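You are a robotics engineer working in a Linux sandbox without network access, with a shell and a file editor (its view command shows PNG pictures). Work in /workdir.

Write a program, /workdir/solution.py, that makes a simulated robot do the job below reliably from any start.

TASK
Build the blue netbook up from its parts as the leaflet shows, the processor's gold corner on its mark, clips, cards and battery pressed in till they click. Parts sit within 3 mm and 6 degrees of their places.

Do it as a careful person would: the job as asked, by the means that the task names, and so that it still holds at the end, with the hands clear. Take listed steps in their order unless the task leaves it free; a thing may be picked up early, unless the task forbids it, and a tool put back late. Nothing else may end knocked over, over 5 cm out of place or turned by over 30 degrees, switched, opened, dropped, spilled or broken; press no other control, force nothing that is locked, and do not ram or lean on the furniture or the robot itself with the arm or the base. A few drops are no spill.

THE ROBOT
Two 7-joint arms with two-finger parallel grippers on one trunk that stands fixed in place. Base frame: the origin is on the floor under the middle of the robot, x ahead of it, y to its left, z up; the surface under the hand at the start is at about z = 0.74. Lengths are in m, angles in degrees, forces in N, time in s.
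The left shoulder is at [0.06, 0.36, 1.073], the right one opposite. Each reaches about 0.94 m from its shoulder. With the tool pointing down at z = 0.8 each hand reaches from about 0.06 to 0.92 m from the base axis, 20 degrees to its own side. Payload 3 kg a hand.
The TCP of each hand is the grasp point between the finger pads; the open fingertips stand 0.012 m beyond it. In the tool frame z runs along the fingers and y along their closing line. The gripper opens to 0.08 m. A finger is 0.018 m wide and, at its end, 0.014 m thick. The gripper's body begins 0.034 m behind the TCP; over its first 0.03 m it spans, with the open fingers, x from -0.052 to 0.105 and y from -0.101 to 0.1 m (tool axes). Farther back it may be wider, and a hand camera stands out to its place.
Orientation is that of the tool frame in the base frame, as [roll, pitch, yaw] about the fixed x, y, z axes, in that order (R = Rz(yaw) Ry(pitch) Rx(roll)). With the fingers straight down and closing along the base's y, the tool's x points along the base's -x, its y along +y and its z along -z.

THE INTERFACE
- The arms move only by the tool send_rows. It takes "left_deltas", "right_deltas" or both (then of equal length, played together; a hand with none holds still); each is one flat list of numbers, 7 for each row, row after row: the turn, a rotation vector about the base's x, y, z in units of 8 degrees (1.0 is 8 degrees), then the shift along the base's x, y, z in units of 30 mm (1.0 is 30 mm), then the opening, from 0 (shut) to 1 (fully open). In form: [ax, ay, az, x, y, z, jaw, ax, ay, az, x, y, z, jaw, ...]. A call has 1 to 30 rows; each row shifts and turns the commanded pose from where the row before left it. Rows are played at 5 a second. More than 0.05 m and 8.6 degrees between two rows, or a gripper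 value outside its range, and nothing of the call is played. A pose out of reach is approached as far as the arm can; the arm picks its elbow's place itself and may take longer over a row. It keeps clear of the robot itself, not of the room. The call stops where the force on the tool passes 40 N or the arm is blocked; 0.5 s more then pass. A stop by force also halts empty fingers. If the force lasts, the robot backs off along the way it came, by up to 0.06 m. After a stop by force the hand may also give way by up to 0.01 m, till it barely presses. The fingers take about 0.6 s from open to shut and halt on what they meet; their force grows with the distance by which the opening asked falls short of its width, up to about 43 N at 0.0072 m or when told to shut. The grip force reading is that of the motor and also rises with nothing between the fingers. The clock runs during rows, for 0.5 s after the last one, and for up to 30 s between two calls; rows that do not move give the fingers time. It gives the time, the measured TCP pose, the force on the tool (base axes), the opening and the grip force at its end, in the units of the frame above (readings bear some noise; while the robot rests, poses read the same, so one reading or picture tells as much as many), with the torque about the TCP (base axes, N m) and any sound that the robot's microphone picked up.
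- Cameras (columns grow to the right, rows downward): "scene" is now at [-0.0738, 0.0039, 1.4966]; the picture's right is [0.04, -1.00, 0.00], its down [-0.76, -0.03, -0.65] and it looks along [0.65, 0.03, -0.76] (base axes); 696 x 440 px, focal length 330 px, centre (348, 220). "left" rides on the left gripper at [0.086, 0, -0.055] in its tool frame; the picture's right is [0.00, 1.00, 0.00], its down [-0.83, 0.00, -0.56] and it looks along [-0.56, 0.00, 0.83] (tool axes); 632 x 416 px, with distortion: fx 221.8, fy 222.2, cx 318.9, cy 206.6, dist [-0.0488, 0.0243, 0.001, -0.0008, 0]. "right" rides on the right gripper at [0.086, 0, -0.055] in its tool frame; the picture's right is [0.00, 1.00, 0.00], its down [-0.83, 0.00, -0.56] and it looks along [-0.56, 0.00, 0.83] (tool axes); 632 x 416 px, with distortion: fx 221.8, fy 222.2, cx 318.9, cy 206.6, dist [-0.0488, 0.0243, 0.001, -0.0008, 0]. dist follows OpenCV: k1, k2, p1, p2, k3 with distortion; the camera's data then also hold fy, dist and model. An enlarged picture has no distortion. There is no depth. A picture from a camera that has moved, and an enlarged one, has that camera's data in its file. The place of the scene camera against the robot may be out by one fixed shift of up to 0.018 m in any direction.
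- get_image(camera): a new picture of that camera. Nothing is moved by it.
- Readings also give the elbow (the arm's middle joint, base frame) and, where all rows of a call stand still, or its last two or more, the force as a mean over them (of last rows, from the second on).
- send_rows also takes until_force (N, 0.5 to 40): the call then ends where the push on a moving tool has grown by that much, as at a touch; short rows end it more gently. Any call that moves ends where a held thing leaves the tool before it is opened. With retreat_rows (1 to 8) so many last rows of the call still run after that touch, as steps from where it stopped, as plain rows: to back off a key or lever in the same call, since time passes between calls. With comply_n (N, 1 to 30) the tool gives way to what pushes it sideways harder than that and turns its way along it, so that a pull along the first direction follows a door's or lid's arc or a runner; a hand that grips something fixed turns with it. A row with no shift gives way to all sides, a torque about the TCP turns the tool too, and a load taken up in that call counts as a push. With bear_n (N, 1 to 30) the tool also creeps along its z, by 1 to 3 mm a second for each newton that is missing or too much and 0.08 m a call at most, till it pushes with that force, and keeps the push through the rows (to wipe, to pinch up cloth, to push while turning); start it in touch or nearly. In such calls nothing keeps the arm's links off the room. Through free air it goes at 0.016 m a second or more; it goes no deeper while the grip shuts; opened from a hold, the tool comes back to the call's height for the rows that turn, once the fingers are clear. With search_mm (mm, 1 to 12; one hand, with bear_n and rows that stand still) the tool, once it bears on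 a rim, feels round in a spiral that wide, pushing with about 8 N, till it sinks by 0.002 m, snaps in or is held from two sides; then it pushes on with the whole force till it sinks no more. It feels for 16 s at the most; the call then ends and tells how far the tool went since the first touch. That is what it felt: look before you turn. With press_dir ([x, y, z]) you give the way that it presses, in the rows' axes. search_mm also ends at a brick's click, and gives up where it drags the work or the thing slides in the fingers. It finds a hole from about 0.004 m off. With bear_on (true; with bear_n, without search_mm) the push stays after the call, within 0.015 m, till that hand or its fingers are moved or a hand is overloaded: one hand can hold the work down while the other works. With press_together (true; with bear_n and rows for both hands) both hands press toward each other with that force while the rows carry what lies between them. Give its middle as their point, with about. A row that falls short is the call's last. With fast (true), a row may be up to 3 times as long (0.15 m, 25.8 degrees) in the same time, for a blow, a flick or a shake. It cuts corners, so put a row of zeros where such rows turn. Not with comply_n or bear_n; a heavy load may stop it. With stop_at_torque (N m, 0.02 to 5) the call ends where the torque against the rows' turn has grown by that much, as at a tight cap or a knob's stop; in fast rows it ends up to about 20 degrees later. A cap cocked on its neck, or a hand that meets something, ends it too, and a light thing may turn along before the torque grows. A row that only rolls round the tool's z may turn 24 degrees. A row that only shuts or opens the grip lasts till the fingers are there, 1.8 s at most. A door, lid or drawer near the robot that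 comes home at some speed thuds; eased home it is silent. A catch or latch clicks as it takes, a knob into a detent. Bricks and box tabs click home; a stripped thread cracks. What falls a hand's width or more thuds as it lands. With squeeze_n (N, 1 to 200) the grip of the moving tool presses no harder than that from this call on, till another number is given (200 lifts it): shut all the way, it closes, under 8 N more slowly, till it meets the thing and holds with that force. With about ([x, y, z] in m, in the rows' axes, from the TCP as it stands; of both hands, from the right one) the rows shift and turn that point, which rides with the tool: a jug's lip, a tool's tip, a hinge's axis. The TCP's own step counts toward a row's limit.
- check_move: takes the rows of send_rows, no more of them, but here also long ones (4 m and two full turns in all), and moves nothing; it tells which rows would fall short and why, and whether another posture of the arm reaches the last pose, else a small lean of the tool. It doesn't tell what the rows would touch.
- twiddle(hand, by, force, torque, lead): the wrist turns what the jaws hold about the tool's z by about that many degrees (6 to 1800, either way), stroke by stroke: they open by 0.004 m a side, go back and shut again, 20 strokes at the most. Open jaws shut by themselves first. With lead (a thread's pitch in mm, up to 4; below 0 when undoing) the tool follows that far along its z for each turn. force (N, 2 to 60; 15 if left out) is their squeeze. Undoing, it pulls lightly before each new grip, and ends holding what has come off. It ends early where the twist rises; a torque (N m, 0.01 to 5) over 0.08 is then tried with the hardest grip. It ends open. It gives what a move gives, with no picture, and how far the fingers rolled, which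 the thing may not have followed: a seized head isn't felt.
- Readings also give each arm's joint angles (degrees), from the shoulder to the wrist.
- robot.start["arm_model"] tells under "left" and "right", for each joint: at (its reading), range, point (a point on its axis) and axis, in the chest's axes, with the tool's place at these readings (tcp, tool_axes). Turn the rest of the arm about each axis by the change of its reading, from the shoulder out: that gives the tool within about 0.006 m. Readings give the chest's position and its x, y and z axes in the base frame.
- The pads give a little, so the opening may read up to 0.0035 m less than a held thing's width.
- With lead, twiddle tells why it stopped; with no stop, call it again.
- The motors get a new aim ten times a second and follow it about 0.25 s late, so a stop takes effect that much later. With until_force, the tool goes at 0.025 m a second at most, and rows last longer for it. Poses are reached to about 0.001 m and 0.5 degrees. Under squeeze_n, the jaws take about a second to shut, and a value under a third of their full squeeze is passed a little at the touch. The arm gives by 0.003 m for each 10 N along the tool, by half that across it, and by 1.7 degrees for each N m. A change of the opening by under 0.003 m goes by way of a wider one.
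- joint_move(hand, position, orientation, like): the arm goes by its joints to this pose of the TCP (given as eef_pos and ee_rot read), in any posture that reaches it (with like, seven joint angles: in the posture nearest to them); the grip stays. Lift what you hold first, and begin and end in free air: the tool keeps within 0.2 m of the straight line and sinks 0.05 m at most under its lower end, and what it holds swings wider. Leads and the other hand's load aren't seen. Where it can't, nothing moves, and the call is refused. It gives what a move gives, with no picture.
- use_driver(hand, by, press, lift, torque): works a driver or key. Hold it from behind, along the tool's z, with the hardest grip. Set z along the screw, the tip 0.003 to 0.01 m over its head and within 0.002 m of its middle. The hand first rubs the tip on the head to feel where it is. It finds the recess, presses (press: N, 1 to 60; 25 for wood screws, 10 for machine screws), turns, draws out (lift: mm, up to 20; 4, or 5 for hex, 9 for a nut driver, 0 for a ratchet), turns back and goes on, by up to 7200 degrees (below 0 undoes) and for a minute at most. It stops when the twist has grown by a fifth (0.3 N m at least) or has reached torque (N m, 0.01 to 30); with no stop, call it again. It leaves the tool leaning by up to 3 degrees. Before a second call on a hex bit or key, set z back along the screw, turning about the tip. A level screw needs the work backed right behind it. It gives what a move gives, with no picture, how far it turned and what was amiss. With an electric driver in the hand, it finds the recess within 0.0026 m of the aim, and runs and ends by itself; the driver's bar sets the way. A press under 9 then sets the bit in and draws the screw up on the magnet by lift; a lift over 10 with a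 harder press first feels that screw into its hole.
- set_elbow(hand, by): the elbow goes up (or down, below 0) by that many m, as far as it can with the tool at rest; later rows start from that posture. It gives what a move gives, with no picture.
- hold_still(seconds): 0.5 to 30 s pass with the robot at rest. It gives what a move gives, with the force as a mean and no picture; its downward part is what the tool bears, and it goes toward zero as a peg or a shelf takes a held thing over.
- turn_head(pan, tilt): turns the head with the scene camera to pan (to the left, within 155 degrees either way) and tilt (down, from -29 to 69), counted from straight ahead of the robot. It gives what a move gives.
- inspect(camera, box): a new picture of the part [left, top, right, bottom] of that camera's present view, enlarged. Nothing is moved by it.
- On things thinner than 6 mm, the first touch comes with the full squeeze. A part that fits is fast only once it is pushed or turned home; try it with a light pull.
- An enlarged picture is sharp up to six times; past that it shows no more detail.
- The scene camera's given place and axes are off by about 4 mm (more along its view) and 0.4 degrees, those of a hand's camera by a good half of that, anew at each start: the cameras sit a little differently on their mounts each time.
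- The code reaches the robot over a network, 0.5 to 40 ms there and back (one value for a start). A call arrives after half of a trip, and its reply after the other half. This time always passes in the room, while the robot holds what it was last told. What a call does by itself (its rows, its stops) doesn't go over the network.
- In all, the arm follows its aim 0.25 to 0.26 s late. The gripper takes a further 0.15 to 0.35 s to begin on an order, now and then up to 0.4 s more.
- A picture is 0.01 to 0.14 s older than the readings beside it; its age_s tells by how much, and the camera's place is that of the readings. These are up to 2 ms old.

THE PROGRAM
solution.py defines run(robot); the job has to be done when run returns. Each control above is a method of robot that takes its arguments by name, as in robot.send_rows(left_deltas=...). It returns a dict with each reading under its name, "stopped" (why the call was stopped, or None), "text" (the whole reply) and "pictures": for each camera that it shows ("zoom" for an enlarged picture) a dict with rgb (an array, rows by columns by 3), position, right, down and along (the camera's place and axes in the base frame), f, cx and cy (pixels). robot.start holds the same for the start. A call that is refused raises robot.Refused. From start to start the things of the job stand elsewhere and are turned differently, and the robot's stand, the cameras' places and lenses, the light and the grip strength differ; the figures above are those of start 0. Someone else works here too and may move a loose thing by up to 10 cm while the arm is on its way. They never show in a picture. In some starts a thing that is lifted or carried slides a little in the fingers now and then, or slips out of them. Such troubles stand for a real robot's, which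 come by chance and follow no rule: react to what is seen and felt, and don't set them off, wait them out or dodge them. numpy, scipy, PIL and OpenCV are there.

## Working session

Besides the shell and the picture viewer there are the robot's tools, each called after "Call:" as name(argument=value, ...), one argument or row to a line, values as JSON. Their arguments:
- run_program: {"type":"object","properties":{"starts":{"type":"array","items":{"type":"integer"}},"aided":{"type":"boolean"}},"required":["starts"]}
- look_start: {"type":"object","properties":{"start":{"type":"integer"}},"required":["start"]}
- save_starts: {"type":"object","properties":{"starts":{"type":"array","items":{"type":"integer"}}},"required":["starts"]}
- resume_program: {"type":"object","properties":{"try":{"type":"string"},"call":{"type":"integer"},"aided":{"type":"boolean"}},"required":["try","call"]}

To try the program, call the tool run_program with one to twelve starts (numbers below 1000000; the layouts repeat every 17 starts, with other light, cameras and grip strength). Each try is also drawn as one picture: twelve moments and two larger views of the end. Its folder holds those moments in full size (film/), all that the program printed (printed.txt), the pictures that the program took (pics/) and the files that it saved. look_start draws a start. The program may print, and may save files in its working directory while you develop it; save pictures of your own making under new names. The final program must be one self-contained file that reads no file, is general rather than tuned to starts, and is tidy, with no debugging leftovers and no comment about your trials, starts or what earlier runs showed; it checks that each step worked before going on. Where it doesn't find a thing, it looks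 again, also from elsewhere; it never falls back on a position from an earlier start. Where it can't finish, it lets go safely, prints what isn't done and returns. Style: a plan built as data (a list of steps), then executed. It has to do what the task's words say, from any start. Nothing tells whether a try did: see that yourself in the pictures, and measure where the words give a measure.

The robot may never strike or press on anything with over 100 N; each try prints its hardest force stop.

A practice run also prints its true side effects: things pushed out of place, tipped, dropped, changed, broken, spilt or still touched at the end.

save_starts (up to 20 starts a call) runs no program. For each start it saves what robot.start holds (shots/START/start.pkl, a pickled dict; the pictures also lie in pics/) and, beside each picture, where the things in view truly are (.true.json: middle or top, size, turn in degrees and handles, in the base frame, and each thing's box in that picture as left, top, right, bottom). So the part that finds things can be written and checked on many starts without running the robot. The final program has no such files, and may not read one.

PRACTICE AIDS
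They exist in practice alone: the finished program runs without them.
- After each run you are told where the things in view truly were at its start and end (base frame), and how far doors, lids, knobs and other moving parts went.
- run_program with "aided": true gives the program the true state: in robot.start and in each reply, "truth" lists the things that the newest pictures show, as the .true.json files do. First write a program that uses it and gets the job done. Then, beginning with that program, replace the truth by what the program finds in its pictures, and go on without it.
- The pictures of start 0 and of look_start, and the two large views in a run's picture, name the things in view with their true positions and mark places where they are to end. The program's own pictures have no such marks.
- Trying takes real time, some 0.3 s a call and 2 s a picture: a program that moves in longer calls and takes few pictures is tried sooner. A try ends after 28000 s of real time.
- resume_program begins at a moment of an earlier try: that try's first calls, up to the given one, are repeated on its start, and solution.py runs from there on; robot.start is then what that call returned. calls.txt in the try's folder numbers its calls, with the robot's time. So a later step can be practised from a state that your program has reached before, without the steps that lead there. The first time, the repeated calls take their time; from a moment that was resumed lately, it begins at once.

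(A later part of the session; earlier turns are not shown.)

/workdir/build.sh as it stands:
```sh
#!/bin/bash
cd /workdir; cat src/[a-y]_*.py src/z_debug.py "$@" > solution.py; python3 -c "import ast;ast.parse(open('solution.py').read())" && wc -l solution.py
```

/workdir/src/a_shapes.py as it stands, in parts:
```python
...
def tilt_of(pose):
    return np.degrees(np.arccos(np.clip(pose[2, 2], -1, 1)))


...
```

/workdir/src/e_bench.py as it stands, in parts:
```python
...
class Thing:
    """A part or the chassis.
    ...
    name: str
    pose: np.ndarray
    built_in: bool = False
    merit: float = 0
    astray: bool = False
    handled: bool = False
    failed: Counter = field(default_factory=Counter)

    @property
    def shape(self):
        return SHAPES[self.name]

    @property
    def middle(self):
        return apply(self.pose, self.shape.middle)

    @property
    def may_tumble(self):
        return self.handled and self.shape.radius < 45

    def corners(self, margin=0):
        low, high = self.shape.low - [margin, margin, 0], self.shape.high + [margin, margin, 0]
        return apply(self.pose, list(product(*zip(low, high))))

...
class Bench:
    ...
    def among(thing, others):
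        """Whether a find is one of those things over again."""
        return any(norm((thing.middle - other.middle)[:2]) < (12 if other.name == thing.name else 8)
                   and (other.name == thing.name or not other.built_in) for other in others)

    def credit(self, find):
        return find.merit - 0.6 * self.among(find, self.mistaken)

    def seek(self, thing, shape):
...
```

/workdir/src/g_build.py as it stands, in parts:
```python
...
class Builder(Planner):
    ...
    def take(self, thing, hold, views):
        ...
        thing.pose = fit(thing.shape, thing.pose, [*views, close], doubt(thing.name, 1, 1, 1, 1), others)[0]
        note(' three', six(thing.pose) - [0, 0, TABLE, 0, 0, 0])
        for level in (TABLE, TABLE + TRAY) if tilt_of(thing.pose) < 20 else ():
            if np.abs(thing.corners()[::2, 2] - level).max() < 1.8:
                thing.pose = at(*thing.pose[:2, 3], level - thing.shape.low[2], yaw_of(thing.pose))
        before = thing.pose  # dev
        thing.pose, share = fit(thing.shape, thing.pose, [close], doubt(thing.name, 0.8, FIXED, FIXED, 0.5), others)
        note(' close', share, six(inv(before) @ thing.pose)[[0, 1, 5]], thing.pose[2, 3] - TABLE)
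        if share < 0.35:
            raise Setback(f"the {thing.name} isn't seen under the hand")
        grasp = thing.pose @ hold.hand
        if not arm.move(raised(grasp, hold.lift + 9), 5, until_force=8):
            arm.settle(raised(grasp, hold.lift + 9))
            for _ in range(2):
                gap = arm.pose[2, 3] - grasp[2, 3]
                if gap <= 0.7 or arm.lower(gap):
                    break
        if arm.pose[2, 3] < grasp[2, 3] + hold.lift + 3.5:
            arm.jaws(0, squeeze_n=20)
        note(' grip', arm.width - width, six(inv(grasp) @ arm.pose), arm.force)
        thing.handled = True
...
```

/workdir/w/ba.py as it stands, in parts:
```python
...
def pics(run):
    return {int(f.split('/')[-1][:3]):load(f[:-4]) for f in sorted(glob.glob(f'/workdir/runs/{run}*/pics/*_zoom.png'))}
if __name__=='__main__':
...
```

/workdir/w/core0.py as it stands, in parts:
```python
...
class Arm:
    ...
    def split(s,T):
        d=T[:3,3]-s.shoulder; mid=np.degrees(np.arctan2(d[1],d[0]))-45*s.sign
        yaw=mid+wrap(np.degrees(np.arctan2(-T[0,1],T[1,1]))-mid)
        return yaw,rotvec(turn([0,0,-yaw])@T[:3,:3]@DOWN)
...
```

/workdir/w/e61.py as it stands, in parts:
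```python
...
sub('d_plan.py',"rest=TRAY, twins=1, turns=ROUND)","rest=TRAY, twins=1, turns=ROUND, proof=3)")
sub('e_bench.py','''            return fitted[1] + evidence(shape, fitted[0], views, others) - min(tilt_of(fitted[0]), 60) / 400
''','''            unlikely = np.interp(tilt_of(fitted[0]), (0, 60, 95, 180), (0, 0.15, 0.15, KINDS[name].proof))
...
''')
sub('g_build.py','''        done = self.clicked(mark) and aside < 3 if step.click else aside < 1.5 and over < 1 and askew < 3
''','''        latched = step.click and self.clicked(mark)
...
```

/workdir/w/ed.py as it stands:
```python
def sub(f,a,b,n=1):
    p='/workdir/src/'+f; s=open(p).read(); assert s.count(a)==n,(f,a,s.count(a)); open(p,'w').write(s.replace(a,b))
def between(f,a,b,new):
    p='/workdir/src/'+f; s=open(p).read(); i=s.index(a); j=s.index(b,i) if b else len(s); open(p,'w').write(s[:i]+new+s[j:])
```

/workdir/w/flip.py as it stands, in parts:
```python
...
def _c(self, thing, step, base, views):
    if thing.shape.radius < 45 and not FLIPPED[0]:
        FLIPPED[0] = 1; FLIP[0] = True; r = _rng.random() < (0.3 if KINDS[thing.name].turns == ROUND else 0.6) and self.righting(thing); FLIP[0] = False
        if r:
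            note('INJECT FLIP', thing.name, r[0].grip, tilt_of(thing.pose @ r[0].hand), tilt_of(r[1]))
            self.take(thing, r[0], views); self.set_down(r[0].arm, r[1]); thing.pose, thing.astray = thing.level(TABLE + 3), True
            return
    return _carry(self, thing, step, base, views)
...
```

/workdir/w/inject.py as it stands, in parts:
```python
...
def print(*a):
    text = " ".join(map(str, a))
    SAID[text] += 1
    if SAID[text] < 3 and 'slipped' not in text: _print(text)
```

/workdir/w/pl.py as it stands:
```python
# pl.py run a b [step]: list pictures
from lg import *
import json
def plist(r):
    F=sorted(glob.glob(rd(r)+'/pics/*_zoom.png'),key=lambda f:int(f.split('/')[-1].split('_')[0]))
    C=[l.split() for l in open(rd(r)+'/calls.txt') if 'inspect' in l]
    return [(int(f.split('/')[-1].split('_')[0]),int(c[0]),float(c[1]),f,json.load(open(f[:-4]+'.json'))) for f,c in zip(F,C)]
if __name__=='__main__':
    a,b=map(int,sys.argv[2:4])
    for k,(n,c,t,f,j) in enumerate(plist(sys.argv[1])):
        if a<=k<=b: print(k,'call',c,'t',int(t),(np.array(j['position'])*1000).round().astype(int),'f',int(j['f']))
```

View /workdir/w/a.png

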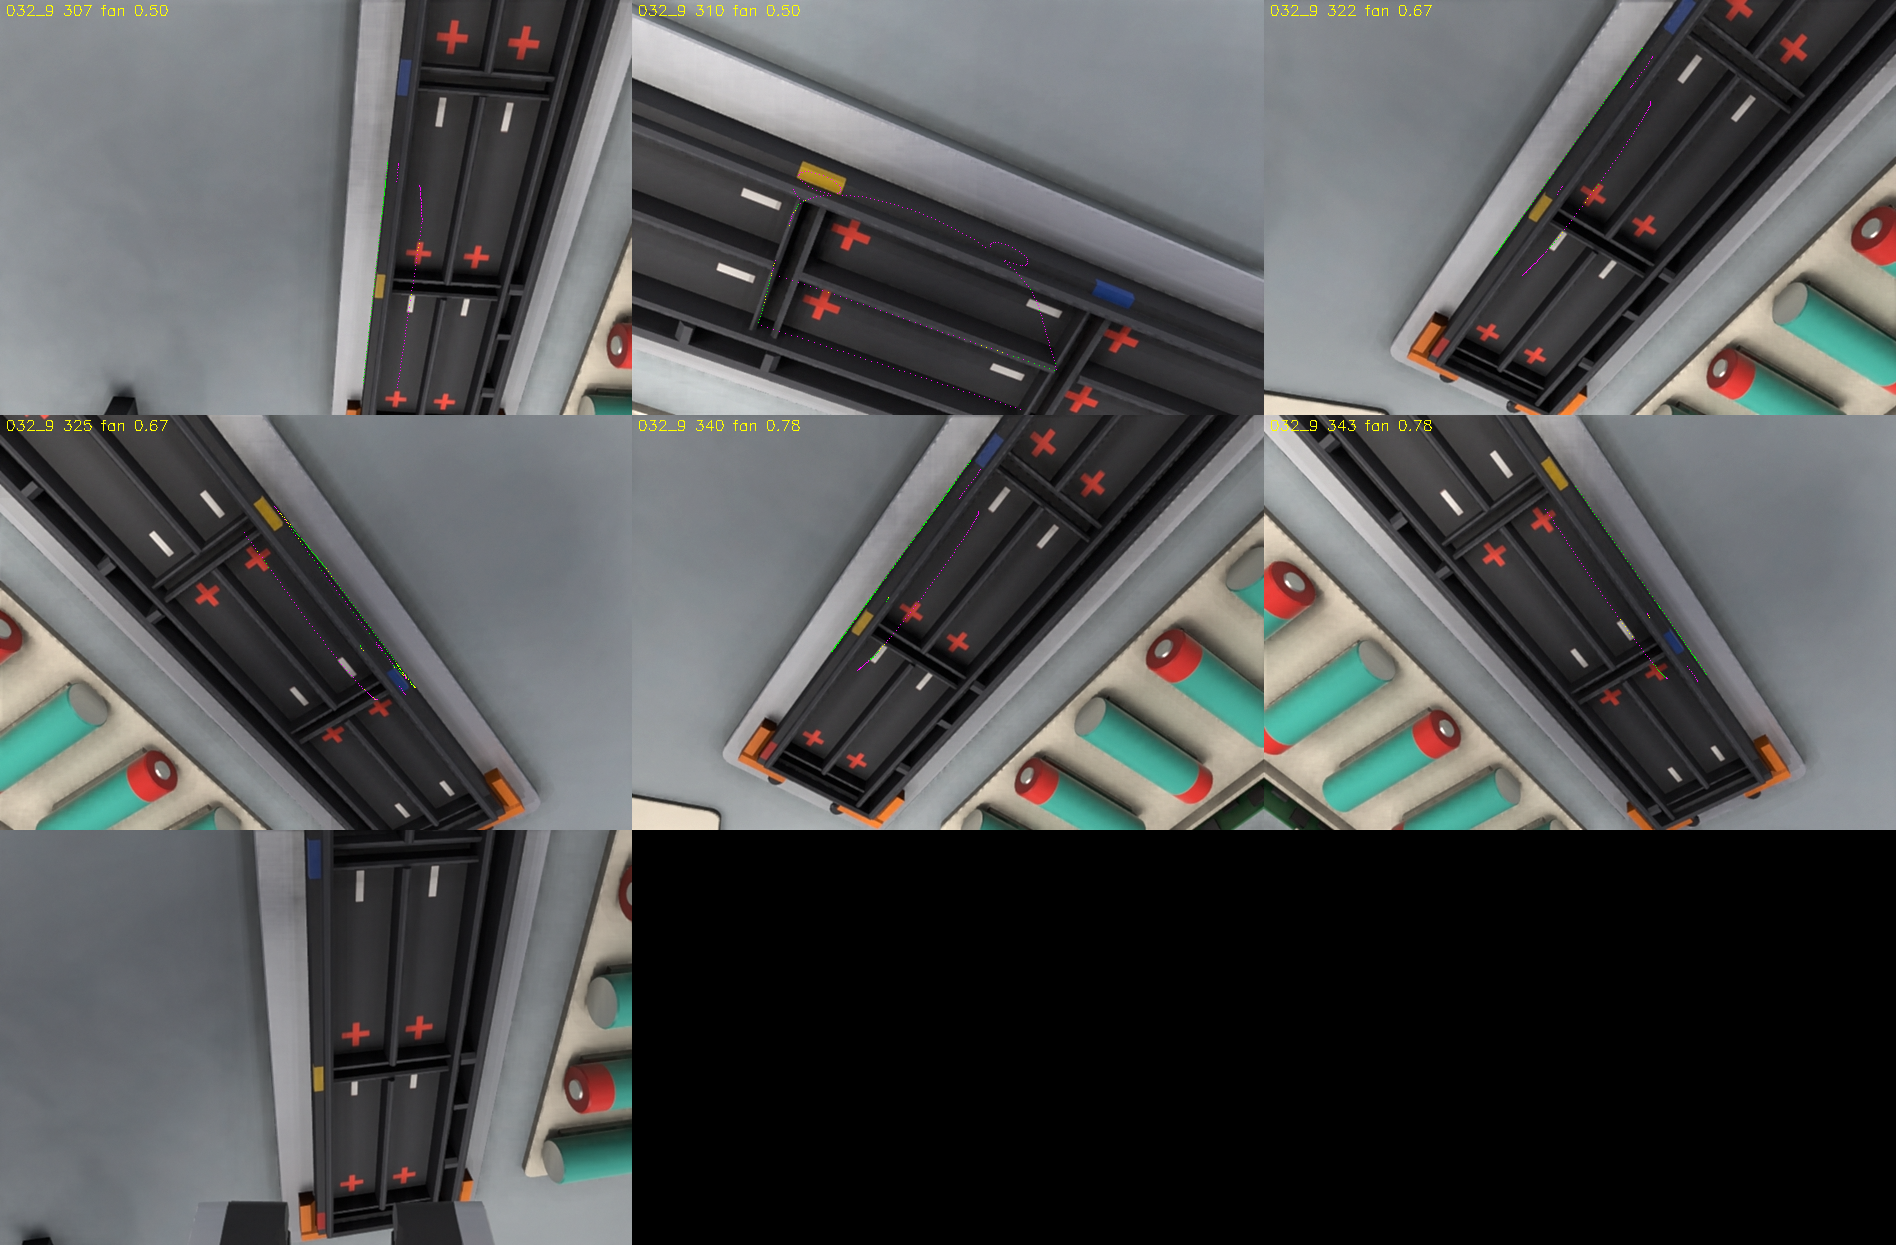

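```bash
cd /workdir/w && export OMP_NUM_THREADS=1 && cat > e62.py <<'P'
from ed import *
sub('e_bench.py','''        return find.merit - 0.6 * self.among(find, self.mistaken)
''','''        """How far a find is believed. An overturned part has so few marks that other things may pass for it."""
        doubtful = find.overturned and (norm(self.marks[:, :2] - find.middle[:2], axis=1) < 6).any()
        return find.merit - 0.6 * self.among(find, self.mistaken) - 0.4 * doubtful
''')
sub('e_bench.py','''    def corners(self, margin=0):''','''    @property
    def overturned(self):
        return tilt_of(self.pose) > 40

    def corners(self, margin=0):''')
sub('g_build.py','''        if share < 0.35:
''','''        if share < 0.35:
            if thing.overturned:
                self.mistaken.append(Thing(thing.name, thing.pose))
                thing.astray = True
''')
P
python3 e62.py; sed -e 's/_rng.random() < (0.3 if KINDS\[thing.name\].turns == ROUND else 0.6)/thing.name == "clip"/' flip.py > flipclip.py; echo "del PLAN[7:]" >> flipclip.py; cd ..; ./build.sh w/flipclip.py
```

```text
1853 solution.py
```

Call:
run_program(
  starts=[7,9,0],
)

```text
start 7: the program ran to its end; ended at 926 s after 636 calls; force stops 0; side effects: none; picture: runs/033_start7/film.png
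truly, at the start (base frame, m): blue netbook chassis middle [0.564, 0.014, 0.753], turned -88.0 degrees; green main board middle [0.761, 0.011, 0.758], turned -85.0 degrees; netbook processor middle [0.657, -0.17, 0.753], turned -90.0 degrees; blower fan middle [0.663, 0.34, 0.745], turned 22.0 degrees; blower fan middle [0.662, 0.259, 0.745], turned -77.0 degrees; copper heat sink middle [0.518, 0.288, 0.75], turned -25.0 degrees; purple usb board middle [0.656, -0.286, 0.755], turned -90.0 degrees; yellow clock cell middle [0.657, -0.228, 0.753], turned -90.0 degrees; grey netbook speaker middle [0.746, -0.357, 0.745], turned 163.0 degrees; grey netbook speaker middle [0.873, -0.247, 0.745], turned -116.0 degrees; red retaining clip middle [0.72, -0.312, 0.743], turned 154.0 degrees; red retaining clip middle [0.728, -0.161, 0.743], turned -52.0 degrees; blue memory module middle [0.543, -0.181, 0.753], turned -90.0 degrees; blue memory module middle [0.542, -0.275, 0.753], turned -90.0 degrees; black storage card middle [0.6, -0.178, 0.753], turned -90.0 degrees; red wireless card middle [0.599, -0.268, 0.753], turned -90.0 degrees
truly, at the end (base frame, m): blue netbook chassis middle [0.564, 0.013, 0.753], turned -87.0 degrees; green main board middle [0.555, 0.012, 0.758], turned -87.0 degrees; netbook processor middle [0.555, 0.012, 0.757], turned -87.0 degrees; blower fan middle [0.613, -0.024, 0.755], turned -87.0 degrees; blower fan middle [0.61, 0.055, 0.755], turned -88.0 degrees; copper heat sink middle [0.595, 0.014, 0.757], turned -87.0 degrees; purple usb board middle [0.656, -0.286, 0.755], turned -90.0 degrees; yellow clock cell middle [0.657, -0.228, 0.753], turned -90.0 degrees; grey netbook speaker middle [0.746, -0.357, 0.745], turned 163.0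 degrees; grey netbook speaker middle [0.873, -0.247, 0.745], turned -116.0 degrees; red retaining clip middle [0.554, 0.038, 0.764], turned -114.0 degrees; red retaining clip middle [0.556, -0.014, 0.764], turned 154.0 degrees; blue memory module middle [0.543, -0.181, 0.753], turned -90.0 degrees; blue memory module middle [0.542, -0.275, 0.753], turned -90.0 degrees; black storage card middle [0.6, -0.178, 0.753], turned -90.0 degrees; red wireless card middle [0.599, -0.268, 0.753], turned -90.0 degrees
Setback: the fan isn't seen under the hand.
All the parts are in.
real 1091 cpu 115 calls 636

start 9: the program ran to its end; ended at 743 s after 501 calls; force stops 0; side effects: none; picture: runs/033_start9/film.png
truly, at the start (base frame, m): blue netbook chassis middle [0.455, 0.01, 0.753], turned 176.0 degrees; green main board middle [0.734, 0.029, 0.758], turned -101.0 degrees; netbook processor middle [0.656, -0.152, 0.753], turned -90.0 degrees; blower fan middle [0.673, 0.281, 0.745], turned 151.0 degrees; blower fan middle [0.637, 0.172, 0.745], turned -88.0 degrees; copper heat sink middle [0.429, 0.256, 0.749], turned -15.0 degrees; purple usb board middle [0.657, -0.268, 0.755], turned -90.0 degrees; yellow clock cell middle [0.657, -0.21, 0.753], turned -90.0 degrees; grey netbook speaker middle [0.403, -0.157, 0.745], turned 121.0 degrees; grey netbook speaker middle [0.812, -0.35, 0.745], turned -108.0 degrees; red retaining clip middle [0.698, -0.37, 0.743], turned -152.0 degrees; red retaining clip middle [0.635, -0.08, 0.743], turned -44.0 degrees; blue memory module middle [0.542, -0.164, 0.753], turned -90.0 degrees; blue memory module middle [0.543, -0.258, 0.753], turned -90.0 degrees; black storage card middle [0.599, -0.161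, 0.753], turned -90.0 degrees; red wireless card middle [0.6, -0.251, 0.753], turned -90.0 degrees
truly, at the end (base frame, m): blue netbook chassis middle [0.456, 0.009, 0.753], turned 176.0 degrees; green main board middle [0.457, 0.018, 0.758], turned 176.0 degrees; netbook processor middle [0.458, 0.018, 0.757], turned 176.0 degrees; blower fan middle [0.414, -0.035, 0.755], turned 177.0 degrees; blower fan middle [0.493, -0.04, 0.755], turned 175.0 degrees; copper heat sink middle [0.455, -0.021, 0.757], turned 176.0 degrees; purple usb board middle [0.657, -0.268, 0.755], turned -90.0 degrees; yellow clock cell middle [0.657, -0.21, 0.753], turned -90.0 degrees; grey netbook speaker middle [0.403, -0.157, 0.745], turned 121.0 degrees; grey netbook speaker middle [0.812, -0.35, 0.745], turned -108.0 degrees; red retaining clip middle [0.431, 0.02, 0.764], turned -79.0 degrees; red retaining clip middle [0.483, 0.017, 0.764], turned -55.0 degrees; blue memory module middle [0.542, -0.164, 0.753], turned -90.0 degrees; blue memory module middle [0.543, -0.258, 0.753], turned -90.0 degrees; black storage card middle [0.599, -0.161, 0.753], turned -90.0 degrees; red wireless card middle [0.6, -0.251, 0.753], turned -90.0 degrees
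Setback: the fan slipped out of the fingers.
All the parts are in.
real 892 cpu 99 calls 501

start 0: the program ran to its end; ended at 550 s after 406 calls; force stops 0; side effects: none; picture: runs/033_start0/film.png
truly, at the start (base frame, m): blue netbook chassis middle [0.514, 0.105, 0.753], turned -151.0 degrees; green main board middle [0.73, 0.097, 0.758], turned -92.0 degrees; netbook processor middle [0.609, -0.142, 0.753], turned -113.0 degrees; blower fan middle [0.671, 0.388, 0.745], turned 138.0 degrees; blower fan middle [0.636, 0.297, 0.745], turned -97.0 degrees; copper heat sink middle [0.507, 0.366, 0.746], turned 6.0 degrees; purple usb board middle [0.563, -0.248, 0.755], turned -113.0 degrees; yellow clock cell middle [0.586, -0.195, 0.753], turned -113.0 degrees; grey netbook speaker middle [0.72, -0.181, 0.745], turned 168.0 degrees; grey netbook speaker middle [0.822, -0.213, 0.745], turned 136.0 degrees; red retaining clip middle [0.739, -0.138, 0.743], turned 15.0 degrees; red retaining clip middle [0.716, -0.049, 0.743], turned 76.0 degrees; blue memory module middle [0.5, -0.106, 0.753], turned -113.0 degrees; blue memory module middle [0.463, -0.193, 0.753], turned -113.0 degrees; black storage card middle [0.554, -0.126, 0.753], turned -113.0 degrees; red wireless card middle [0.518, -0.209, 0.753], turned -113.0 degrees
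truly, at the end (base frame, m): blue netbook chassis middle [0.516, 0.106, 0.753], turned -150.0 degrees; green main board middle [0.511, 0.115, 0.758], turned -150.0 degrees; netbook processor middle [0.511, 0.115, 0.757], turned -150.0 degrees; blower fan middle [0.505, 0.046, 0.755], turned -150.0 degrees; blower fan middle [0.574, 0.085, 0.755], turned -151.0 degrees; copper heat sink middle [0.531, 0.081, 0.757], turned -150.0 degrees; purple usb board middle [0.563, -0.248, 0.755], turned -113.0 degrees; yellow clock cell middle [0.586, -0.195, 0.753], turned -113.0 degrees; grey netbook speaker middle [0.72, -0.181, 0.745], turned 168.0 degrees; grey netbook speaker middle [0.822, -0.213, 0.745], turned 136.0 degrees; red retaining clip middle [0.488, 0.102, 0.764], turned 23.0 degrees; red retaining clip middle [0.534, 0.128, 0.764], turned -148.0 degrees; blue memory module middle [0.5, -0.106, 0.753], turned -113.0 degrees; blue memory module middle [0.463, -0.193, 0.753], turned -113.0 degrees; black storage card middle [0.554, -0.126, 0.753], turned -113.0 degrees; red wireless card middle [0.518, -0.209, 0.753], turned -113.0 degrees
All the parts are in.
real 698 cpu 59 calls 406
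```

```bash
cd /workdir && for s in 7 9 0; do echo == $s; sed -n '/STEP clip/,$p' runs/033_start$s/notes.txt | grep -E "STEP|INJECT|righting|tumbled|SETBACK|lower|seat" | cut -c1-130; done; ./final.sh; cp solution.py old/final3.py; rm -rf old/src8; cp -r src old/src8
```

```text
== 7
 279  366 STEP clip (-26, 0, 8.7)
 288  382 INJECT FLIP clip (0, 0, 1, 0, 12) 12.00 96.48
 314  426  tumbled 0.90 [ 347.35 -307.5     5.84  179.26   -0.01    1.99] 178.53 1.47
 314  426  righting right (0, 0, 1, 0, 12) 8 0.00 23.00 85.00 [371.45 -37.49 810.43  50.33 -50.46  26.21]
 342  470  tumbled 0.84 [289.49 -31.06   5.52 179.2    0.     0.01] 179.20 1.47
 342  470  righting right (0, 0, 1, 0, 12) 8 0.02 23.00 85.00 [371.39 -37.6  810.43  69.41 -18.8  -25.74]
 374  520  tumbled 0.96 [ 342.82  -75.22    6.13 -179.44   -0.02    2.54] 178.29 1.67
 374  520  righting right (0, 0, 1, 0, 12) 8 0.69 23.00 85.00 [ 371.57  -37.28  807.44   68.14   55.72 -116.94]
 406  572  tumbled 0.64 [ 429.58  -70.78    5.97 -178.15    0.07    1.63] 177.88 1.32
 406  572  righting right (0, 0, 1, 0, 12) 8 0.00 23.00 85.00 [371.44 -37.51 810.42 -51.19 -89.29 147.32]
 436  624  tumbled 0.98 [ 365.76  -81.17    5.65 -179.49   -0.03    2.61] 178.26 1.72
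 436  624  righting right (0, 0, 1, 0, 12) 8 0.00 23.00 85.00 [ 371.38  -37.62  810.42   68.66   54.01 -115.26]
 465  674  tumbled 0.98 [ 416.95  -94.44    5.73 -179.55   -0.06    2.26] 178.49 1.67
 465  674  righting right (0, 0, 1, 0, 12) 8 0.00 23.00 85.00 [ 371.37  -37.62  810.42   68.78   54.45 -115.4 ]
 494  729  tumbled 0.65 [358.68 -74.45   5.29  86.12  -4.03  -4.13] 86.19 1.05
 494  729  righting right (0, 0, 1, 0, 12) 8 0.00 23.00 40.00 [ 370.19 -360.    748.23   18.17  -18.2   -88.55]
 547  804   lower 0 [-0.3   0.12  0.62 -0.04 -0.27  0.27] [0.2 0.  0. ] ['snap'] 1
 558  816  tumbled 0.75 [553.21  38.43  20.42   0.93  -3.21  92.61] 2.98 1.35
 558  816  seat clip [-0.46  0.05  0.08 -1.48 -2.57  0.  ] True
 558  816 STEP clip (26, 0, 8.7)
 572  836 INJECT FLIP clip (0, 0, 1, 0, 12) 23.00 110.48
 601  885  tumbled 0.95 [358.86 -28.47   0.08  -0.27  -2.23   0.01] 2.25 1.59
 623  910   lower 0 [-0.16 -0.93  0.96 -0.11 -0.13 -0.01] [ 0.5  0.3 -0.1] ['snap'] 2
 634  921  seat clip [-0.22 -0.22  0.35  0.32 -2.48 -0.  ] True
== 9
 300  414 STEP clip (-26, 0, 8.7)
 306  422 INJECT FLIP clip (0, 0, 1, 0, 12) 23.00 110.00
 359  513   lower 0 [-0.92  1.08  0.46 -0.13 -0.01  0.12] [0.2 0.1 0.1] ['snap'] 1
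 369  523  seat clip [-0.3  -0.55  0.91 -0.9   1.22  0.  ] True
 369  523 STEP clip (26, 0, 8.7)
 378  538 INJECT FLIP clip (0, 0, 1, 0, 12) 33.00 66.97
 407  590  tumbled 0.78 [ 675.16 -326.88    6.19   82.08   30.33   33.92] 85.85 1.23
 407  590  righting right (0, 0, 2.8, None, 5.6) 8 0.00 12.69 18.00 [431.04 141.8  746.31  67.25 -26.39 -14.82]
 437  649  tumbled 0.57 [ 431.44  140.46    5.84  -27.81 -106.    114.71] 85.50 0.86
 437  649  righting left (0, 0, 1, 0, 12) 8 0.00 12.00 50.00 [430.61 360.   761.23 -18.45 -18.42  88.7 ]
 489  728   lower 0 [-0.77  0.09  0.57 -0.01 -0.16 -0.08] [-0.7  0.8 -0.4] ['snap'] 2
 499  738  seat clip [-0.11 -0.06  0.86  0.91 -1.05  0.  ] True
== 0
 270  350 STEP clip (-26, 0, 8.7)
 276  359 INJECT FLIP clip (0, 0, 1, 0, 12) 23.00 107.41
 325  429   lower 0 [ 0.09 -0.13  0.47 -0.02 -0.19  0.16] [-0.1  0.4 -1.6] ['snap'] 1
 335  438  seat clip [-0.17  0.01  0.44 -1.33 -1.05  0.  ] True
 335  438 STEP clip (26, 0, 8.7)
 344  455 INJECT FLIP clip (0, 0, 1, 0, 12) 23.00 107.17
 391  522   lower 0 [ 0.37  0.27  0.71 -0.02  0.13 -0.07] [-0.4  0.  -0.2] ['snap'] 2
 404  545  seat clip [-0.02  0.57  0.52  0.64  1.71 -0.  ] True
1760 lines; longest 120 ; note/six: []
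undefined set()
```

Call:
run_program(
  starts=[43,46,47,49,50,51],
)

```text
start 43: the program ran to its end; ended at 1010 s after 770 calls; force stops 0; side effects: none; picture: runs/034_start43/film.png
truly, at the start (base frame, m): blue netbook chassis middle [0.455, 0.01, 0.753], turned 176.0 degrees; green main board middle [0.734, 0.029, 0.758], turned -101.0 degrees; netbook processor middle [0.656, -0.152, 0.753], turned -90.0 degrees; blower fan middle [0.673, 0.281, 0.745], turned 151.0 degrees; blower fan middle [0.637, 0.172, 0.745], turned -88.0 degrees; copper heat sink middle [0.429, 0.256, 0.749], turned -15.0 degrees; purple usb board middle [0.657, -0.268, 0.755], turned -90.0 degrees; yellow clock cell middle [0.657, -0.21, 0.753], turned -90.0 degrees; grey netbook speaker middle [0.403, -0.157, 0.745], turned 121.0 degrees; grey netbook speaker middle [0.812, -0.35, 0.745], turned -108.0 degrees; red retaining clip middle [0.698, -0.37, 0.743], turned -152.0 degrees; red retaining clip middle [0.635, -0.08, 0.743], turned -44.0 degrees; blue memory module middle [0.542, -0.164, 0.753], turned -90.0 degrees; blue memory module middle [0.543, -0.258, 0.753], turned -90.0 degrees; black storage card middle [0.599, -0.161, 0.753], turned -90.0 degrees; red wireless card middle [0.6, -0.251, 0.753], turned -90.0 degrees
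truly, at the end (base frame, m): blue netbook chassis middle [0.46, 0.007, 0.753], turned 176.0 degrees; green main board middle [0.461, 0.017, 0.758], turned 176.0 degrees; netbook processor middle [0.461, 0.017, 0.757], turned 175.0 degrees; blower fan middle [0.416, -0.036, 0.755], turned 176.0 degrees; blower fan middle [0.496, -0.042, 0.755], turned 175.0 degrees; copper heat sink middle [0.458, -0.024, 0.757], turned 176.0 degrees; purple usb board middle [0.558, -0.064, 0.76], turned 176.0 degrees; yellow clock cell middle [0.559, -0.034, 0.76], turned -63.0 degrees; grey netbook speaker middle [0.569, 0.066, 0.755], turned 176.0 degrees; grey netbook speaker middle [0.36, 0.081, 0.755], turned -4.0 degrees; red retaining clip middle [0.435, 0.019, 0.764], turned -111.0 degrees; red retaining clip middle [0.487, 0.015, 0.764], turned -123.0 degrees; blue memory module middle [0.53, 0.006, 0.758], turned 175.0 degrees; blue memory module middle [0.39, 0.016, 0.758], turned 175.0 degrees; black storage card middle [0.354, -0.051, 0.762], turned 176.0 degrees; red wireless card middle [0.357, -0.02, 0.762], turned 176.0 degrees
Setback: the fan slipped out of the fingers.
Setback: the clip isn't seen under the hand.
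All the parts are in.

start 46: the program ran to its end; ended at 1184 s after 888 calls; force stops 0; side effects: none; picture: runs/034_start46/film.png
truly, at the start (base frame, m): blue netbook chassis middle [0.547, 0.049, 0.753], turned -179.0 degrees; green main board middle [0.791, -0.021, 0.758], turned -85.0 degrees; netbook processor middle [0.66, -0.096, 0.753], turned -81.0 degrees; blower fan middle [0.642, 0.294, 0.745], turned -102.0 degrees; blower fan middle [0.785, 0.194, 0.745], turned -85.0 degrees; copper heat sink middle [0.433, 0.238, 0.747], turned -89.0 degrees; purple usb board middle [0.678, -0.21, 0.755], turned -81.0 degrees; yellow clock cell middle [0.669, -0.153, 0.753], turned -81.0 degrees; grey netbook speaker middle [0.851, -0.189, 0.745], turned 174.0 degrees; grey netbook speaker middle [0.767, -0.276, 0.745], turned 34.0 degrees; red retaining clip middle [0.775, -0.167, 0.743], turned 32.0 degrees; red retaining clip middle [0.511, -0.286, 0.743], turned -70.0 degrees; blue memory module middle [0.549, -0.124, 0.753], turned -81.0 degrees; blue memory module middle [0.564, -0.217, 0.753], turned -81.0 degrees; black storage card middle [0.605, -0.112, 0.753], turned -81.0 degrees; red wireless card middle [0.619, -0.201, 0.753], turned -81.0 degrees
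truly, at the end (base frame, m): blue netbook chassis middle [0.546, 0.046, 0.753], turned 180.0 degrees; green main board middle [0.546, 0.056, 0.758], turned 180.0 degrees; netbook processor middle [0.546, 0.056, 0.757], turned 180.0 degrees; blower fan middle [0.506, 0.0, 0.755], turned 180.0 degrees; blower fan middle [0.586, 0.0, 0.755], turned 180.0 degrees; copper heat sink middle [0.546, 0.015, 0.757], turned 180.0 degrees; purple usb board middle [0.648, -0.018, 0.76], turned 180.0 degrees; yellow clock cell middle [0.648, 0.012, 0.76], turned 99.0 degrees; grey netbook speaker middle [0.651, 0.112, 0.755], turned 180.0 degrees; grey netbook speaker middle [0.442, 0.113, 0.755], turned -180.0 degrees; red retaining clip middle [0.572, 0.056, 0.764], turned 151.0 degrees; red retaining clip middle [0.52, 0.056, 0.764], turned 95.0 degrees; blue memory module middle [0.616, 0.049, 0.758], turned 180.0 degrees; blue memory module middle [0.476, 0.05, 0.758], turned 179.0 degrees; black storage card middle [0.445, -0.019, 0.762], turned 180.0 degrees; red wireless card middle [0.445, 0.012, 0.762], turned 179.0 degrees
Setback: the fan slipped out of the fingers.
Setback: the heat sink slipped out of the fingers.
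Setback: the speaker slipped out of the fingers.
Setback: the battery slipped out of the fingers.
All the parts are in.

start 47: the program ran to its end; ended at 1108 s after 888 calls; force stops 0; side effects: none; picture: runs/034_start47/film.png
truly, at the start (base frame, m): blue netbook chassis middle [0.636, -0.002, 0.753], turned -92.0 degrees; green main board middle [0.802, -0.014, 0.758], turned -85.0 degrees; netbook processor middle [0.717, -0.213, 0.753], turned -95.0 degrees; blower fan middle [0.731, 0.285, 0.745], turned -118.0 degrees; blower fan middle [0.71, 0.195, 0.745], turned -113.0 degrees; copper heat sink middle [0.538, 0.275, 0.747], turned 126.0 degrees; purple usb board middle [0.707, -0.329, 0.755], turned -95.0 degrees; yellow clock cell middle [0.712, -0.271, 0.753], turned -95.0 degrees; grey netbook speaker middle [0.452, -0.079, 0.745], turned -180.0 degrees; grey netbook speaker middle [0.839, -0.275, 0.745], turned -149.0 degrees; red retaining clip middle [0.479, -0.19, 0.743], turned 106.0 degrees; red retaining clip middle [0.462, -0.119, 0.743], turned 148.0 degrees; blue memory module middle [0.603, -0.214, 0.753], turned -95.0 degrees; blue memory module middle [0.594, -0.308, 0.753], turned -95.0 degrees; black storage card middle [0.66, -0.216, 0.753], turned -95.0 degrees; red wireless card middle [0.652, -0.306, 0.753], turned -95.0 degrees
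truly, at the end (base frame, m): blue netbook chassis middle [0.642, -0.003, 0.753], turned -92.0 degrees; green main board middle [0.633, -0.002, 0.758], turned -92.0 degrees; netbook processor middle [0.633, -0.002, 0.757], turned -92.0 degrees; blower fan middle [0.687, -0.045, 0.755], turned -92.0 degrees; blower fan middle [0.691, 0.035, 0.755], turned -92.0 degrees; copper heat sink middle [0.673, -0.003, 0.757], turned -92.0 degrees; purple usb board middle [0.711, 0.097, 0.76], turned -92.0 degrees; yellow clock cell middle [0.681, 0.098, 0.76], turned -97.0 degrees; grey netbook speaker middle [0.58, 0.105, 0.755], turned 88.0 degrees; grey netbook speaker middle [0.572, -0.105, 0.755], turned -92.0 degrees; red retaining clip middle [0.632, -0.028, 0.764], turned 150.0 degrees; red retaining clip middle [0.634, 0.024, 0.764], turned 175.0 degrees; blue memory module middle [0.642, 0.068, 0.758], turned -92.0 degrees; blue memory module middle [0.636, -0.072, 0.758], turned -92.0 degrees; black storage card middle [0.704, -0.106, 0.762], turned -93.0 degrees; red wireless card middle [0.673, -0.105, 0.762], turned -92.0 degrees
Setback: the main board wasn't gripped.
Setback: the speaker isn't seen under the hand.
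All the parts are in.

start 49: the program ran to its end; ended at 1261 s after 952 calls; force stops 0; side effects: none; picture: runs/034_start49/film.png
truly, at the start (base frame, m): blue netbook chassis middle [0.566, -0.047, 0.753], turned 27.0 degrees; green main board middle [0.8, 0.136, 0.758], turned -88.0 degrees; netbook processor middle [0.659, -0.261, 0.753], turned -74.0 degrees; blower fan middle [0.777, 0.3, 0.745], turned 6.0 degrees; blower fan middle [0.718, 0.189, 0.745], turned -75.0 degrees; copper heat sink middle [0.599, 0.248, 0.745], turned 0.0 degrees; purple usb board middle [0.692, -0.372, 0.755], turned -74.0 degrees; yellow clock cell middle [0.675, -0.317, 0.753], turned -74.0 degrees; grey netbook speaker middle [0.774, -0.356, 0.745], turned 86.0 degrees; grey netbook speaker middle [0.825, -0.254, 0.745], turned 84.0 degrees; red retaining clip middle [0.84, -0.3, 0.743], turned -178.0 degrees; red retaining clip middle [0.782, -0.243, 0.743], turned -28.0 degrees; blue memory module middle [0.553, -0.304, 0.753], turned -74.0 degrees; blue memory module middle [0.579, -0.394, 0.753], turned -74.0 degrees; black storage card middle [0.607, -0.285, 0.753], turned -74.0 degrees; red wireless card middle [0.632, -0.371, 0.753], turned -74.0 degrees
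truly, at the end (base frame, m): blue netbook chassis middle [0.562, -0.043, 0.753], turned 28.0 degrees; green main board middle [0.567, -0.052, 0.758], turned 28.0 degrees; netbook processor middle [0.566, -0.052, 0.757], turned 28.0 degrees; blower fan middle [0.575, 0.017, 0.755], turned 28.0 degrees; blower fan middle [0.504, -0.021, 0.755], turned 28.0 degrees; copper heat sink middle [0.547, -0.016, 0.757], turned 28.0 degrees; purple usb board middle [0.442, -0.036, 0.76], turned 28.0 degrees; yellow clock cell middle [0.456, -0.062, 0.76], turned 30.0 degrees; grey netbook speaker middle [0.686, -0.052, 0.755], turned -152.0 degrees; grey netbook speaker middle [0.501, -0.151, 0.755], turned -152.0 degrees; red retaining clip middle [0.589, -0.039, 0.764], turned 15.0 degrees; red retaining clip middle [0.544, -0.064, 0.764], turned -46.0 degrees; blue memory module middle [0.502, -0.08, 0.758], turned 28.0 degrees; blue memory module middle [0.625, -0.013, 0.758], turned 28.0 degrees; black storage card middle [0.62, 0.063, 0.762], turned 29.0 degrees; red wireless card middle [0.635, 0.035, 0.762], turned 28.0 degrees
Setback: the processor slipped out of the fingers.
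Setback: the heat sink slipped out of the fingers.
Setback: the battery isn't seen under the hand.
Setback: the battery isn't where it was.
All the parts are in.

start 50: the program ran to its end; ended at 1239 s after 863 calls; force stops 0; side effects: none; picture: runs/034_start50/film.png
truly, at the start (base frame, m): blue netbook chassis middle [0.43, 0.093, 0.753], turned 3.0 degrees; green main board middle [0.706, 0.063, 0.758], turned -94.0 degrees; netbook processor middle [0.621, -0.117, 0.753], turned -97.0 degrees; blower fan middle [0.682, 0.373, 0.745], turned 146.0 degrees; blower fan middle [0.693, 0.236, 0.745], turned -81.0 degrees; copper heat sink middle [0.552, 0.349, 0.749], turned -15.0 degrees; purple usb board middle [0.607, -0.232, 0.755], turned -97.0 degrees; yellow clock cell middle [0.614, -0.175, 0.753], turned -97.0 degrees; grey netbook speaker middle [0.774, -0.226, 0.745], turned 18.0 degrees; grey netbook speaker middle [0.731, -0.115, 0.745], turned -75.0 degrees; red retaining clip middle [0.735, -0.279, 0.743], turned -107.0 degrees; red retaining clip middle [0.823, -0.207, 0.743], turned -179.0 degrees; blue memory module middle [0.506, -0.114, 0.753], turned -97.0 degrees; blue memory module middle [0.495, -0.208, 0.753], turned -97.0 degrees; black storage card middle [0.563, -0.118, 0.753], turned -97.0 degrees; red wireless card middle [0.552, -0.208, 0.753], turned -97.0 degrees
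truly, at the end (base frame, m): blue netbook chassis middle [0.427, 0.099, 0.753], turned 4.0 degrees; green main board middle [0.427, 0.089, 0.758], turned 4.0 degrees; netbook processor middle [0.427, 0.089, 0.757], turned 4.0 degrees; blower fan middle [0.464, 0.148, 0.755], turned 4.0 degrees; blower fan middle [0.384, 0.143, 0.755], turned 4.0 degrees; copper heat sink middle [0.425, 0.129, 0.757], turned 3.0 degrees; purple usb board middle [0.321, 0.156, 0.76], turned 3.0 degrees; yellow clock cell middle [0.323, 0.127, 0.76], turned 111.0 degrees; grey netbook speaker middle [0.536, 0.039, 0.755], turned 4.0 degrees; grey netbook speaker middle [0.327, 0.027, 0.755], turned 4.0 degrees; red retaining clip middle [0.402, 0.088, 0.764], turned -58.0 degrees; red retaining clip middle [0.453, 0.091, 0.764], turned -10.0 degrees; blue memory module middle [0.357, 0.091, 0.758], turned 4.0 degrees; blue memory module middle [0.497, 0.099, 0.758], turned 3.0 degrees; black storage card middle [0.524, 0.171, 0.762], turned 4.0 degrees; red wireless card middle [0.526, 0.14, 0.762], turned 4.0 degrees
Setback: the processor slipped out of the fingers.
Setback: the fan isn't seen under the hand.
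Setback: the fan wasn't gripped.
Setback: the heat sink slipped out of the fingers.
All the parts are in.

start 51: the program ran to its end; ended at 1169 s after 875 calls; force stops 0; side effects: none; picture: runs/034_start51/film.png
truly, at the start (base frame, m): blue netbook chassis middle [0.514, 0.105, 0.753], turned -151.0 degrees; green main board middle [0.73, 0.097, 0.758], turned -92.0 degrees; netbook processor middle [0.609, -0.142, 0.753], turned -113.0 degrees; blower fan middle [0.671, 0.388, 0.745], turned 138.0 degrees; blower fan middle [0.636, 0.297, 0.745], turned -97.0 degrees; copper heat sink middle [0.507, 0.366, 0.746], turned 6.0 degrees; purple usb board middle [0.563, -0.248, 0.755], turned -113.0 degrees; yellow clock cell middle [0.586, -0.195, 0.753], turned -113.0 degrees; grey netbook speaker middle [0.72, -0.181, 0.745], turned 168.0 degrees; grey netbook speaker middle [0.822, -0.213, 0.745], turned 136.0 degrees; red retaining clip middle [0.739, -0.138, 0.743], turned 15.0 degrees; red retaining clip middle [0.716, -0.049, 0.743], turned 76.0 degrees; blue memory module middle [0.5, -0.106, 0.753], turned -113.0 degrees; blue memory module middle [0.463, -0.193, 0.753], turned -113.0 degrees; black storage card middle [0.554, -0.126, 0.753], turned -113.0 degrees; red wireless card middle [0.518, -0.209, 0.753], turned -113.0 degrees
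truly, at the end (base frame, m): blue netbook chassis middle [0.52, 0.106, 0.753], turned -150.0 degrees; green main board middle [0.515, 0.114, 0.758], turned -150.0 degrees; netbook processor middle [0.515, 0.114, 0.757], turned -151.0 degrees; blower fan middle [0.509, 0.046, 0.755], turned -150.0 degrees; blower fan middle [0.578, 0.084, 0.755], turned -151.0 degrees; copper heat sink middle [0.535, 0.08, 0.757], turned -150.0 degrees; purple usb board middle [0.641, 0.101, 0.76], turned -150.0 degrees; yellow clock cell middle [0.625, 0.127, 0.76], turned -63.0 degrees; grey netbook speaker middle [0.578, 0.215, 0.755], turned 30.0 degrees; grey netbook speaker middle [0.396, 0.111, 0.755], turned -150.0 degrees; red retaining clip middle [0.492, 0.102, 0.764], turned 165.0 degrees; red retaining clip middle [0.537, 0.127, 0.764], turned -180.0 degrees; blue memory module middle [0.579, 0.144, 0.758], turned -150.0 degrees; blue memory module middle [0.457, 0.075, 0.758], turned -151.0 degrees; black storage card middle [0.465, -0.002, 0.762], turned -151.0 degrees; red wireless card middle [0.45, 0.025, 0.762], turned -150.0 degrees
All the parts are in.
```

```bash
cd /workdir && ls runs/034_start43 runs/034_start43/film; cat w/sheet.py; cat > w/chk.py <<'P'
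# chk.py: lines "start: x y z yaw; ..." in the order of the report
import sys,numpy as np
N=['board','cpu','fan','fan','sink','usb','cell','spk','spk','clip','clip','ram','ram','ssd','wlan']
P=dict(board=[(0,-10,758)],cpu=[(0,-10,757)],fan=[(40,46.9,755),(-40,46.9,755)],sink=[(0,30.2,757)],usb=[(-103,64,760)],cell=[(-102,34,760)],spk=[(105,-66,755),(-105,-66,755)],clip=[(26,-10,764),(-26,-10,764)],ram=[(70,-4,758),(-70,-4,758)],ssd=[(101,66,762)],wlan=[(101,35,762)])
for l in sys.stdin:
    s,r=l.split(':'); v=np.array([list(map(float,x.split())) for x in r.split(';')]); c=v[0]; a=np.radians(c[3]); R=np.array([[np.cos(a),-np.sin(a)],[np.sin(a),np.cos(a)]]); d=[];t=[]
    for n,p in zip(N,v[1:]):
        q=np.r_[(p[:2]-c[:2])@R,p[2]]; d.append(min(np.linalg.norm(q-g) for g in P[n])); m=180 if n=='spk' else 360
        t.append(0 if n in('cell','clip') else abs((p[3]-c[3]+m/2)%m-m/2))
    print(s,len(d),'worst %.1f mm (%s), %.0f deg'%(max(d),N[np.argmax(d)],max(t)))
P
python3 w/chk.py <<'E'
43:460 7 753 176;461 17 758 176;461 17 757 175;416 -36 755 176;496 -42 755 175;458 -24 757 176;558 -64 760 176;559 -34 760 -63;569 66 755 176;360 81 755 -4;435 19 764 0;487 15 764 0;530 6 758 175;390 16 758 175;354 -51 762 176;357 -20 762 176
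46:546 46 753 180;546 56 758 180;546 56 757 180;506 0 755 180;586 0 755 180;546 15 757 180;648 -18 760 180;648 12 760 99;651 112 755 180;442 113 755 -180;572 56 764 0;520 56 764 0;616 49 758 180;476 50 758 179;445 -19 762 180;445 12 762 179
47:642 -3 753 -92;633 -2 758 -92;633 -2 757 -92;687 -45 755 -92;691 35 755 -92;673 -3 757 -92;711 97 760 -92;681 98 760 0;580 105 755 88;572 -105 755 -92;632 -28 764 0;634 24 764 0;642 68 758 -92;636 -72 758 -92;704 -106 762 -93;673 -105 762 -92
49:562 -43 753 28;567 -52 758 28;566 -52 757 28;575 17 755 28;504 -21 755 28;547 -16 757 28;442 -36 760 28;456 -62 760 30;686 -52 755 -152;501 -151 755 -152;589 -39 764 0;544 -64 764 0;502 -80 758 28;625 -13 758 28;620 63 762 29;635 35 762 28
50:427 99 753 4;427 89 758 4;427 89 757 4;464 148 755 4;384 143 755 4;425 129 757 3;321 156 760 3;323 127 760 0;536 39 755 4;327 27 755 4;402 88 764 0;453 91 764 0;357 91 758 4;497 99 758 3;524 171 762 4;526 140 762 4
51:520 106 753 -150;515 114 758 -150;515 114 757 -151;509 46 755 -150;578 84 755 -151;535 80 757 -150;641 101 760 -150;625 127 760 0;578 215 755 30;396 111 755 -150;492 102 764 0;537 127 764 0;579 144 758 -150;457 75 758 -151;465 -2 762 -151;450 25 762 -150
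E
```

```text
runs/034_start43:
calls.txt
film
film.png
pics
printed.txt
solution.py

runs/034_start43/film:
00_0s.png
01_34s.png
02_60s.png
03_131s.png
04_190s.png
05_239s.png
06_345s.png
07_431s.png
08_590s.png
09_814s.png
10_907s.png
11_1010s.png
# sheet.py run cols scale k k k...
from pl import *
import cv2
P=plist(sys.argv[1]); cols=int(sys.argv[2]); sc=float(sys.argv[3]); ims=[]
for k in map(int,sys.argv[4:]):
    im=cv2.resize(cv2.imread(P[k][3]),None,fx=sc,fy=sc,interpolation=cv2.INTER_AREA); cv2.putText(im,f'{k} c{P[k][1]}',(4,16),0,0.55,(0,255,255),2); ims.append(im)
H=max(i.shape[0] for i in ims);W=max(i.shape[1] for i in ims); g=np.zeros((-(-len(ims)//cols)*H,cols*W,3),np.uint8)
for k,im in enumerate(ims): g[k//cols*H:k//cols*H+im.shape[0],k%cols*W:k%cols*W+im.shape[1]]=im
cv2.imwrite('a.png',g)
43 15 worst 1.3 mm (fan), 1 deg
46 15 worst 1.4 mm (spk), 1 deg
47 15 worst 1.8 mm (ram), 1 deg
49 15 worst 1.5 mm (usb), 1 deg
50 15 worst 1.5 mm (spk), 1 deg
51 15 worst 1.4 mm (fan), 1 deg
```

```bash
cd /workdir && cat > w/ends.py <<'P'
# ends.py run : the last picture of each try
import sys,glob,cv2,numpy as np
ims=[]
for d in sorted(glob.glob(f'/workdir/runs/{sys.argv[1]}_*')):
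    F=sorted(glob.glob(d+'/pics/*_zoom.png'),key=lambda f:int(f.split('/')[-1].split('_')[0])); im=cv2.resize(cv2.imread(F[-1]),(632,416)); cv2.putText(im,d.split('/')[-1],(4,18),0,.6,(0,255,255),2); ims.append(im)
while len(ims)%3: ims.append(ims[0]*0)
cv2.imwrite('/workdir/w/a.png',np.vstack([np.hstack(ims[k:k+3]) for k in range(0,len(ims),3)]))
P
python3 w/ends.py 034; tail -3 runs/034_start43/calls.txt | cut -c1-300
```

```text
768 1003.8 s inspect
769 1006.9 s send_rows
770 1009.5 s joint_move
```

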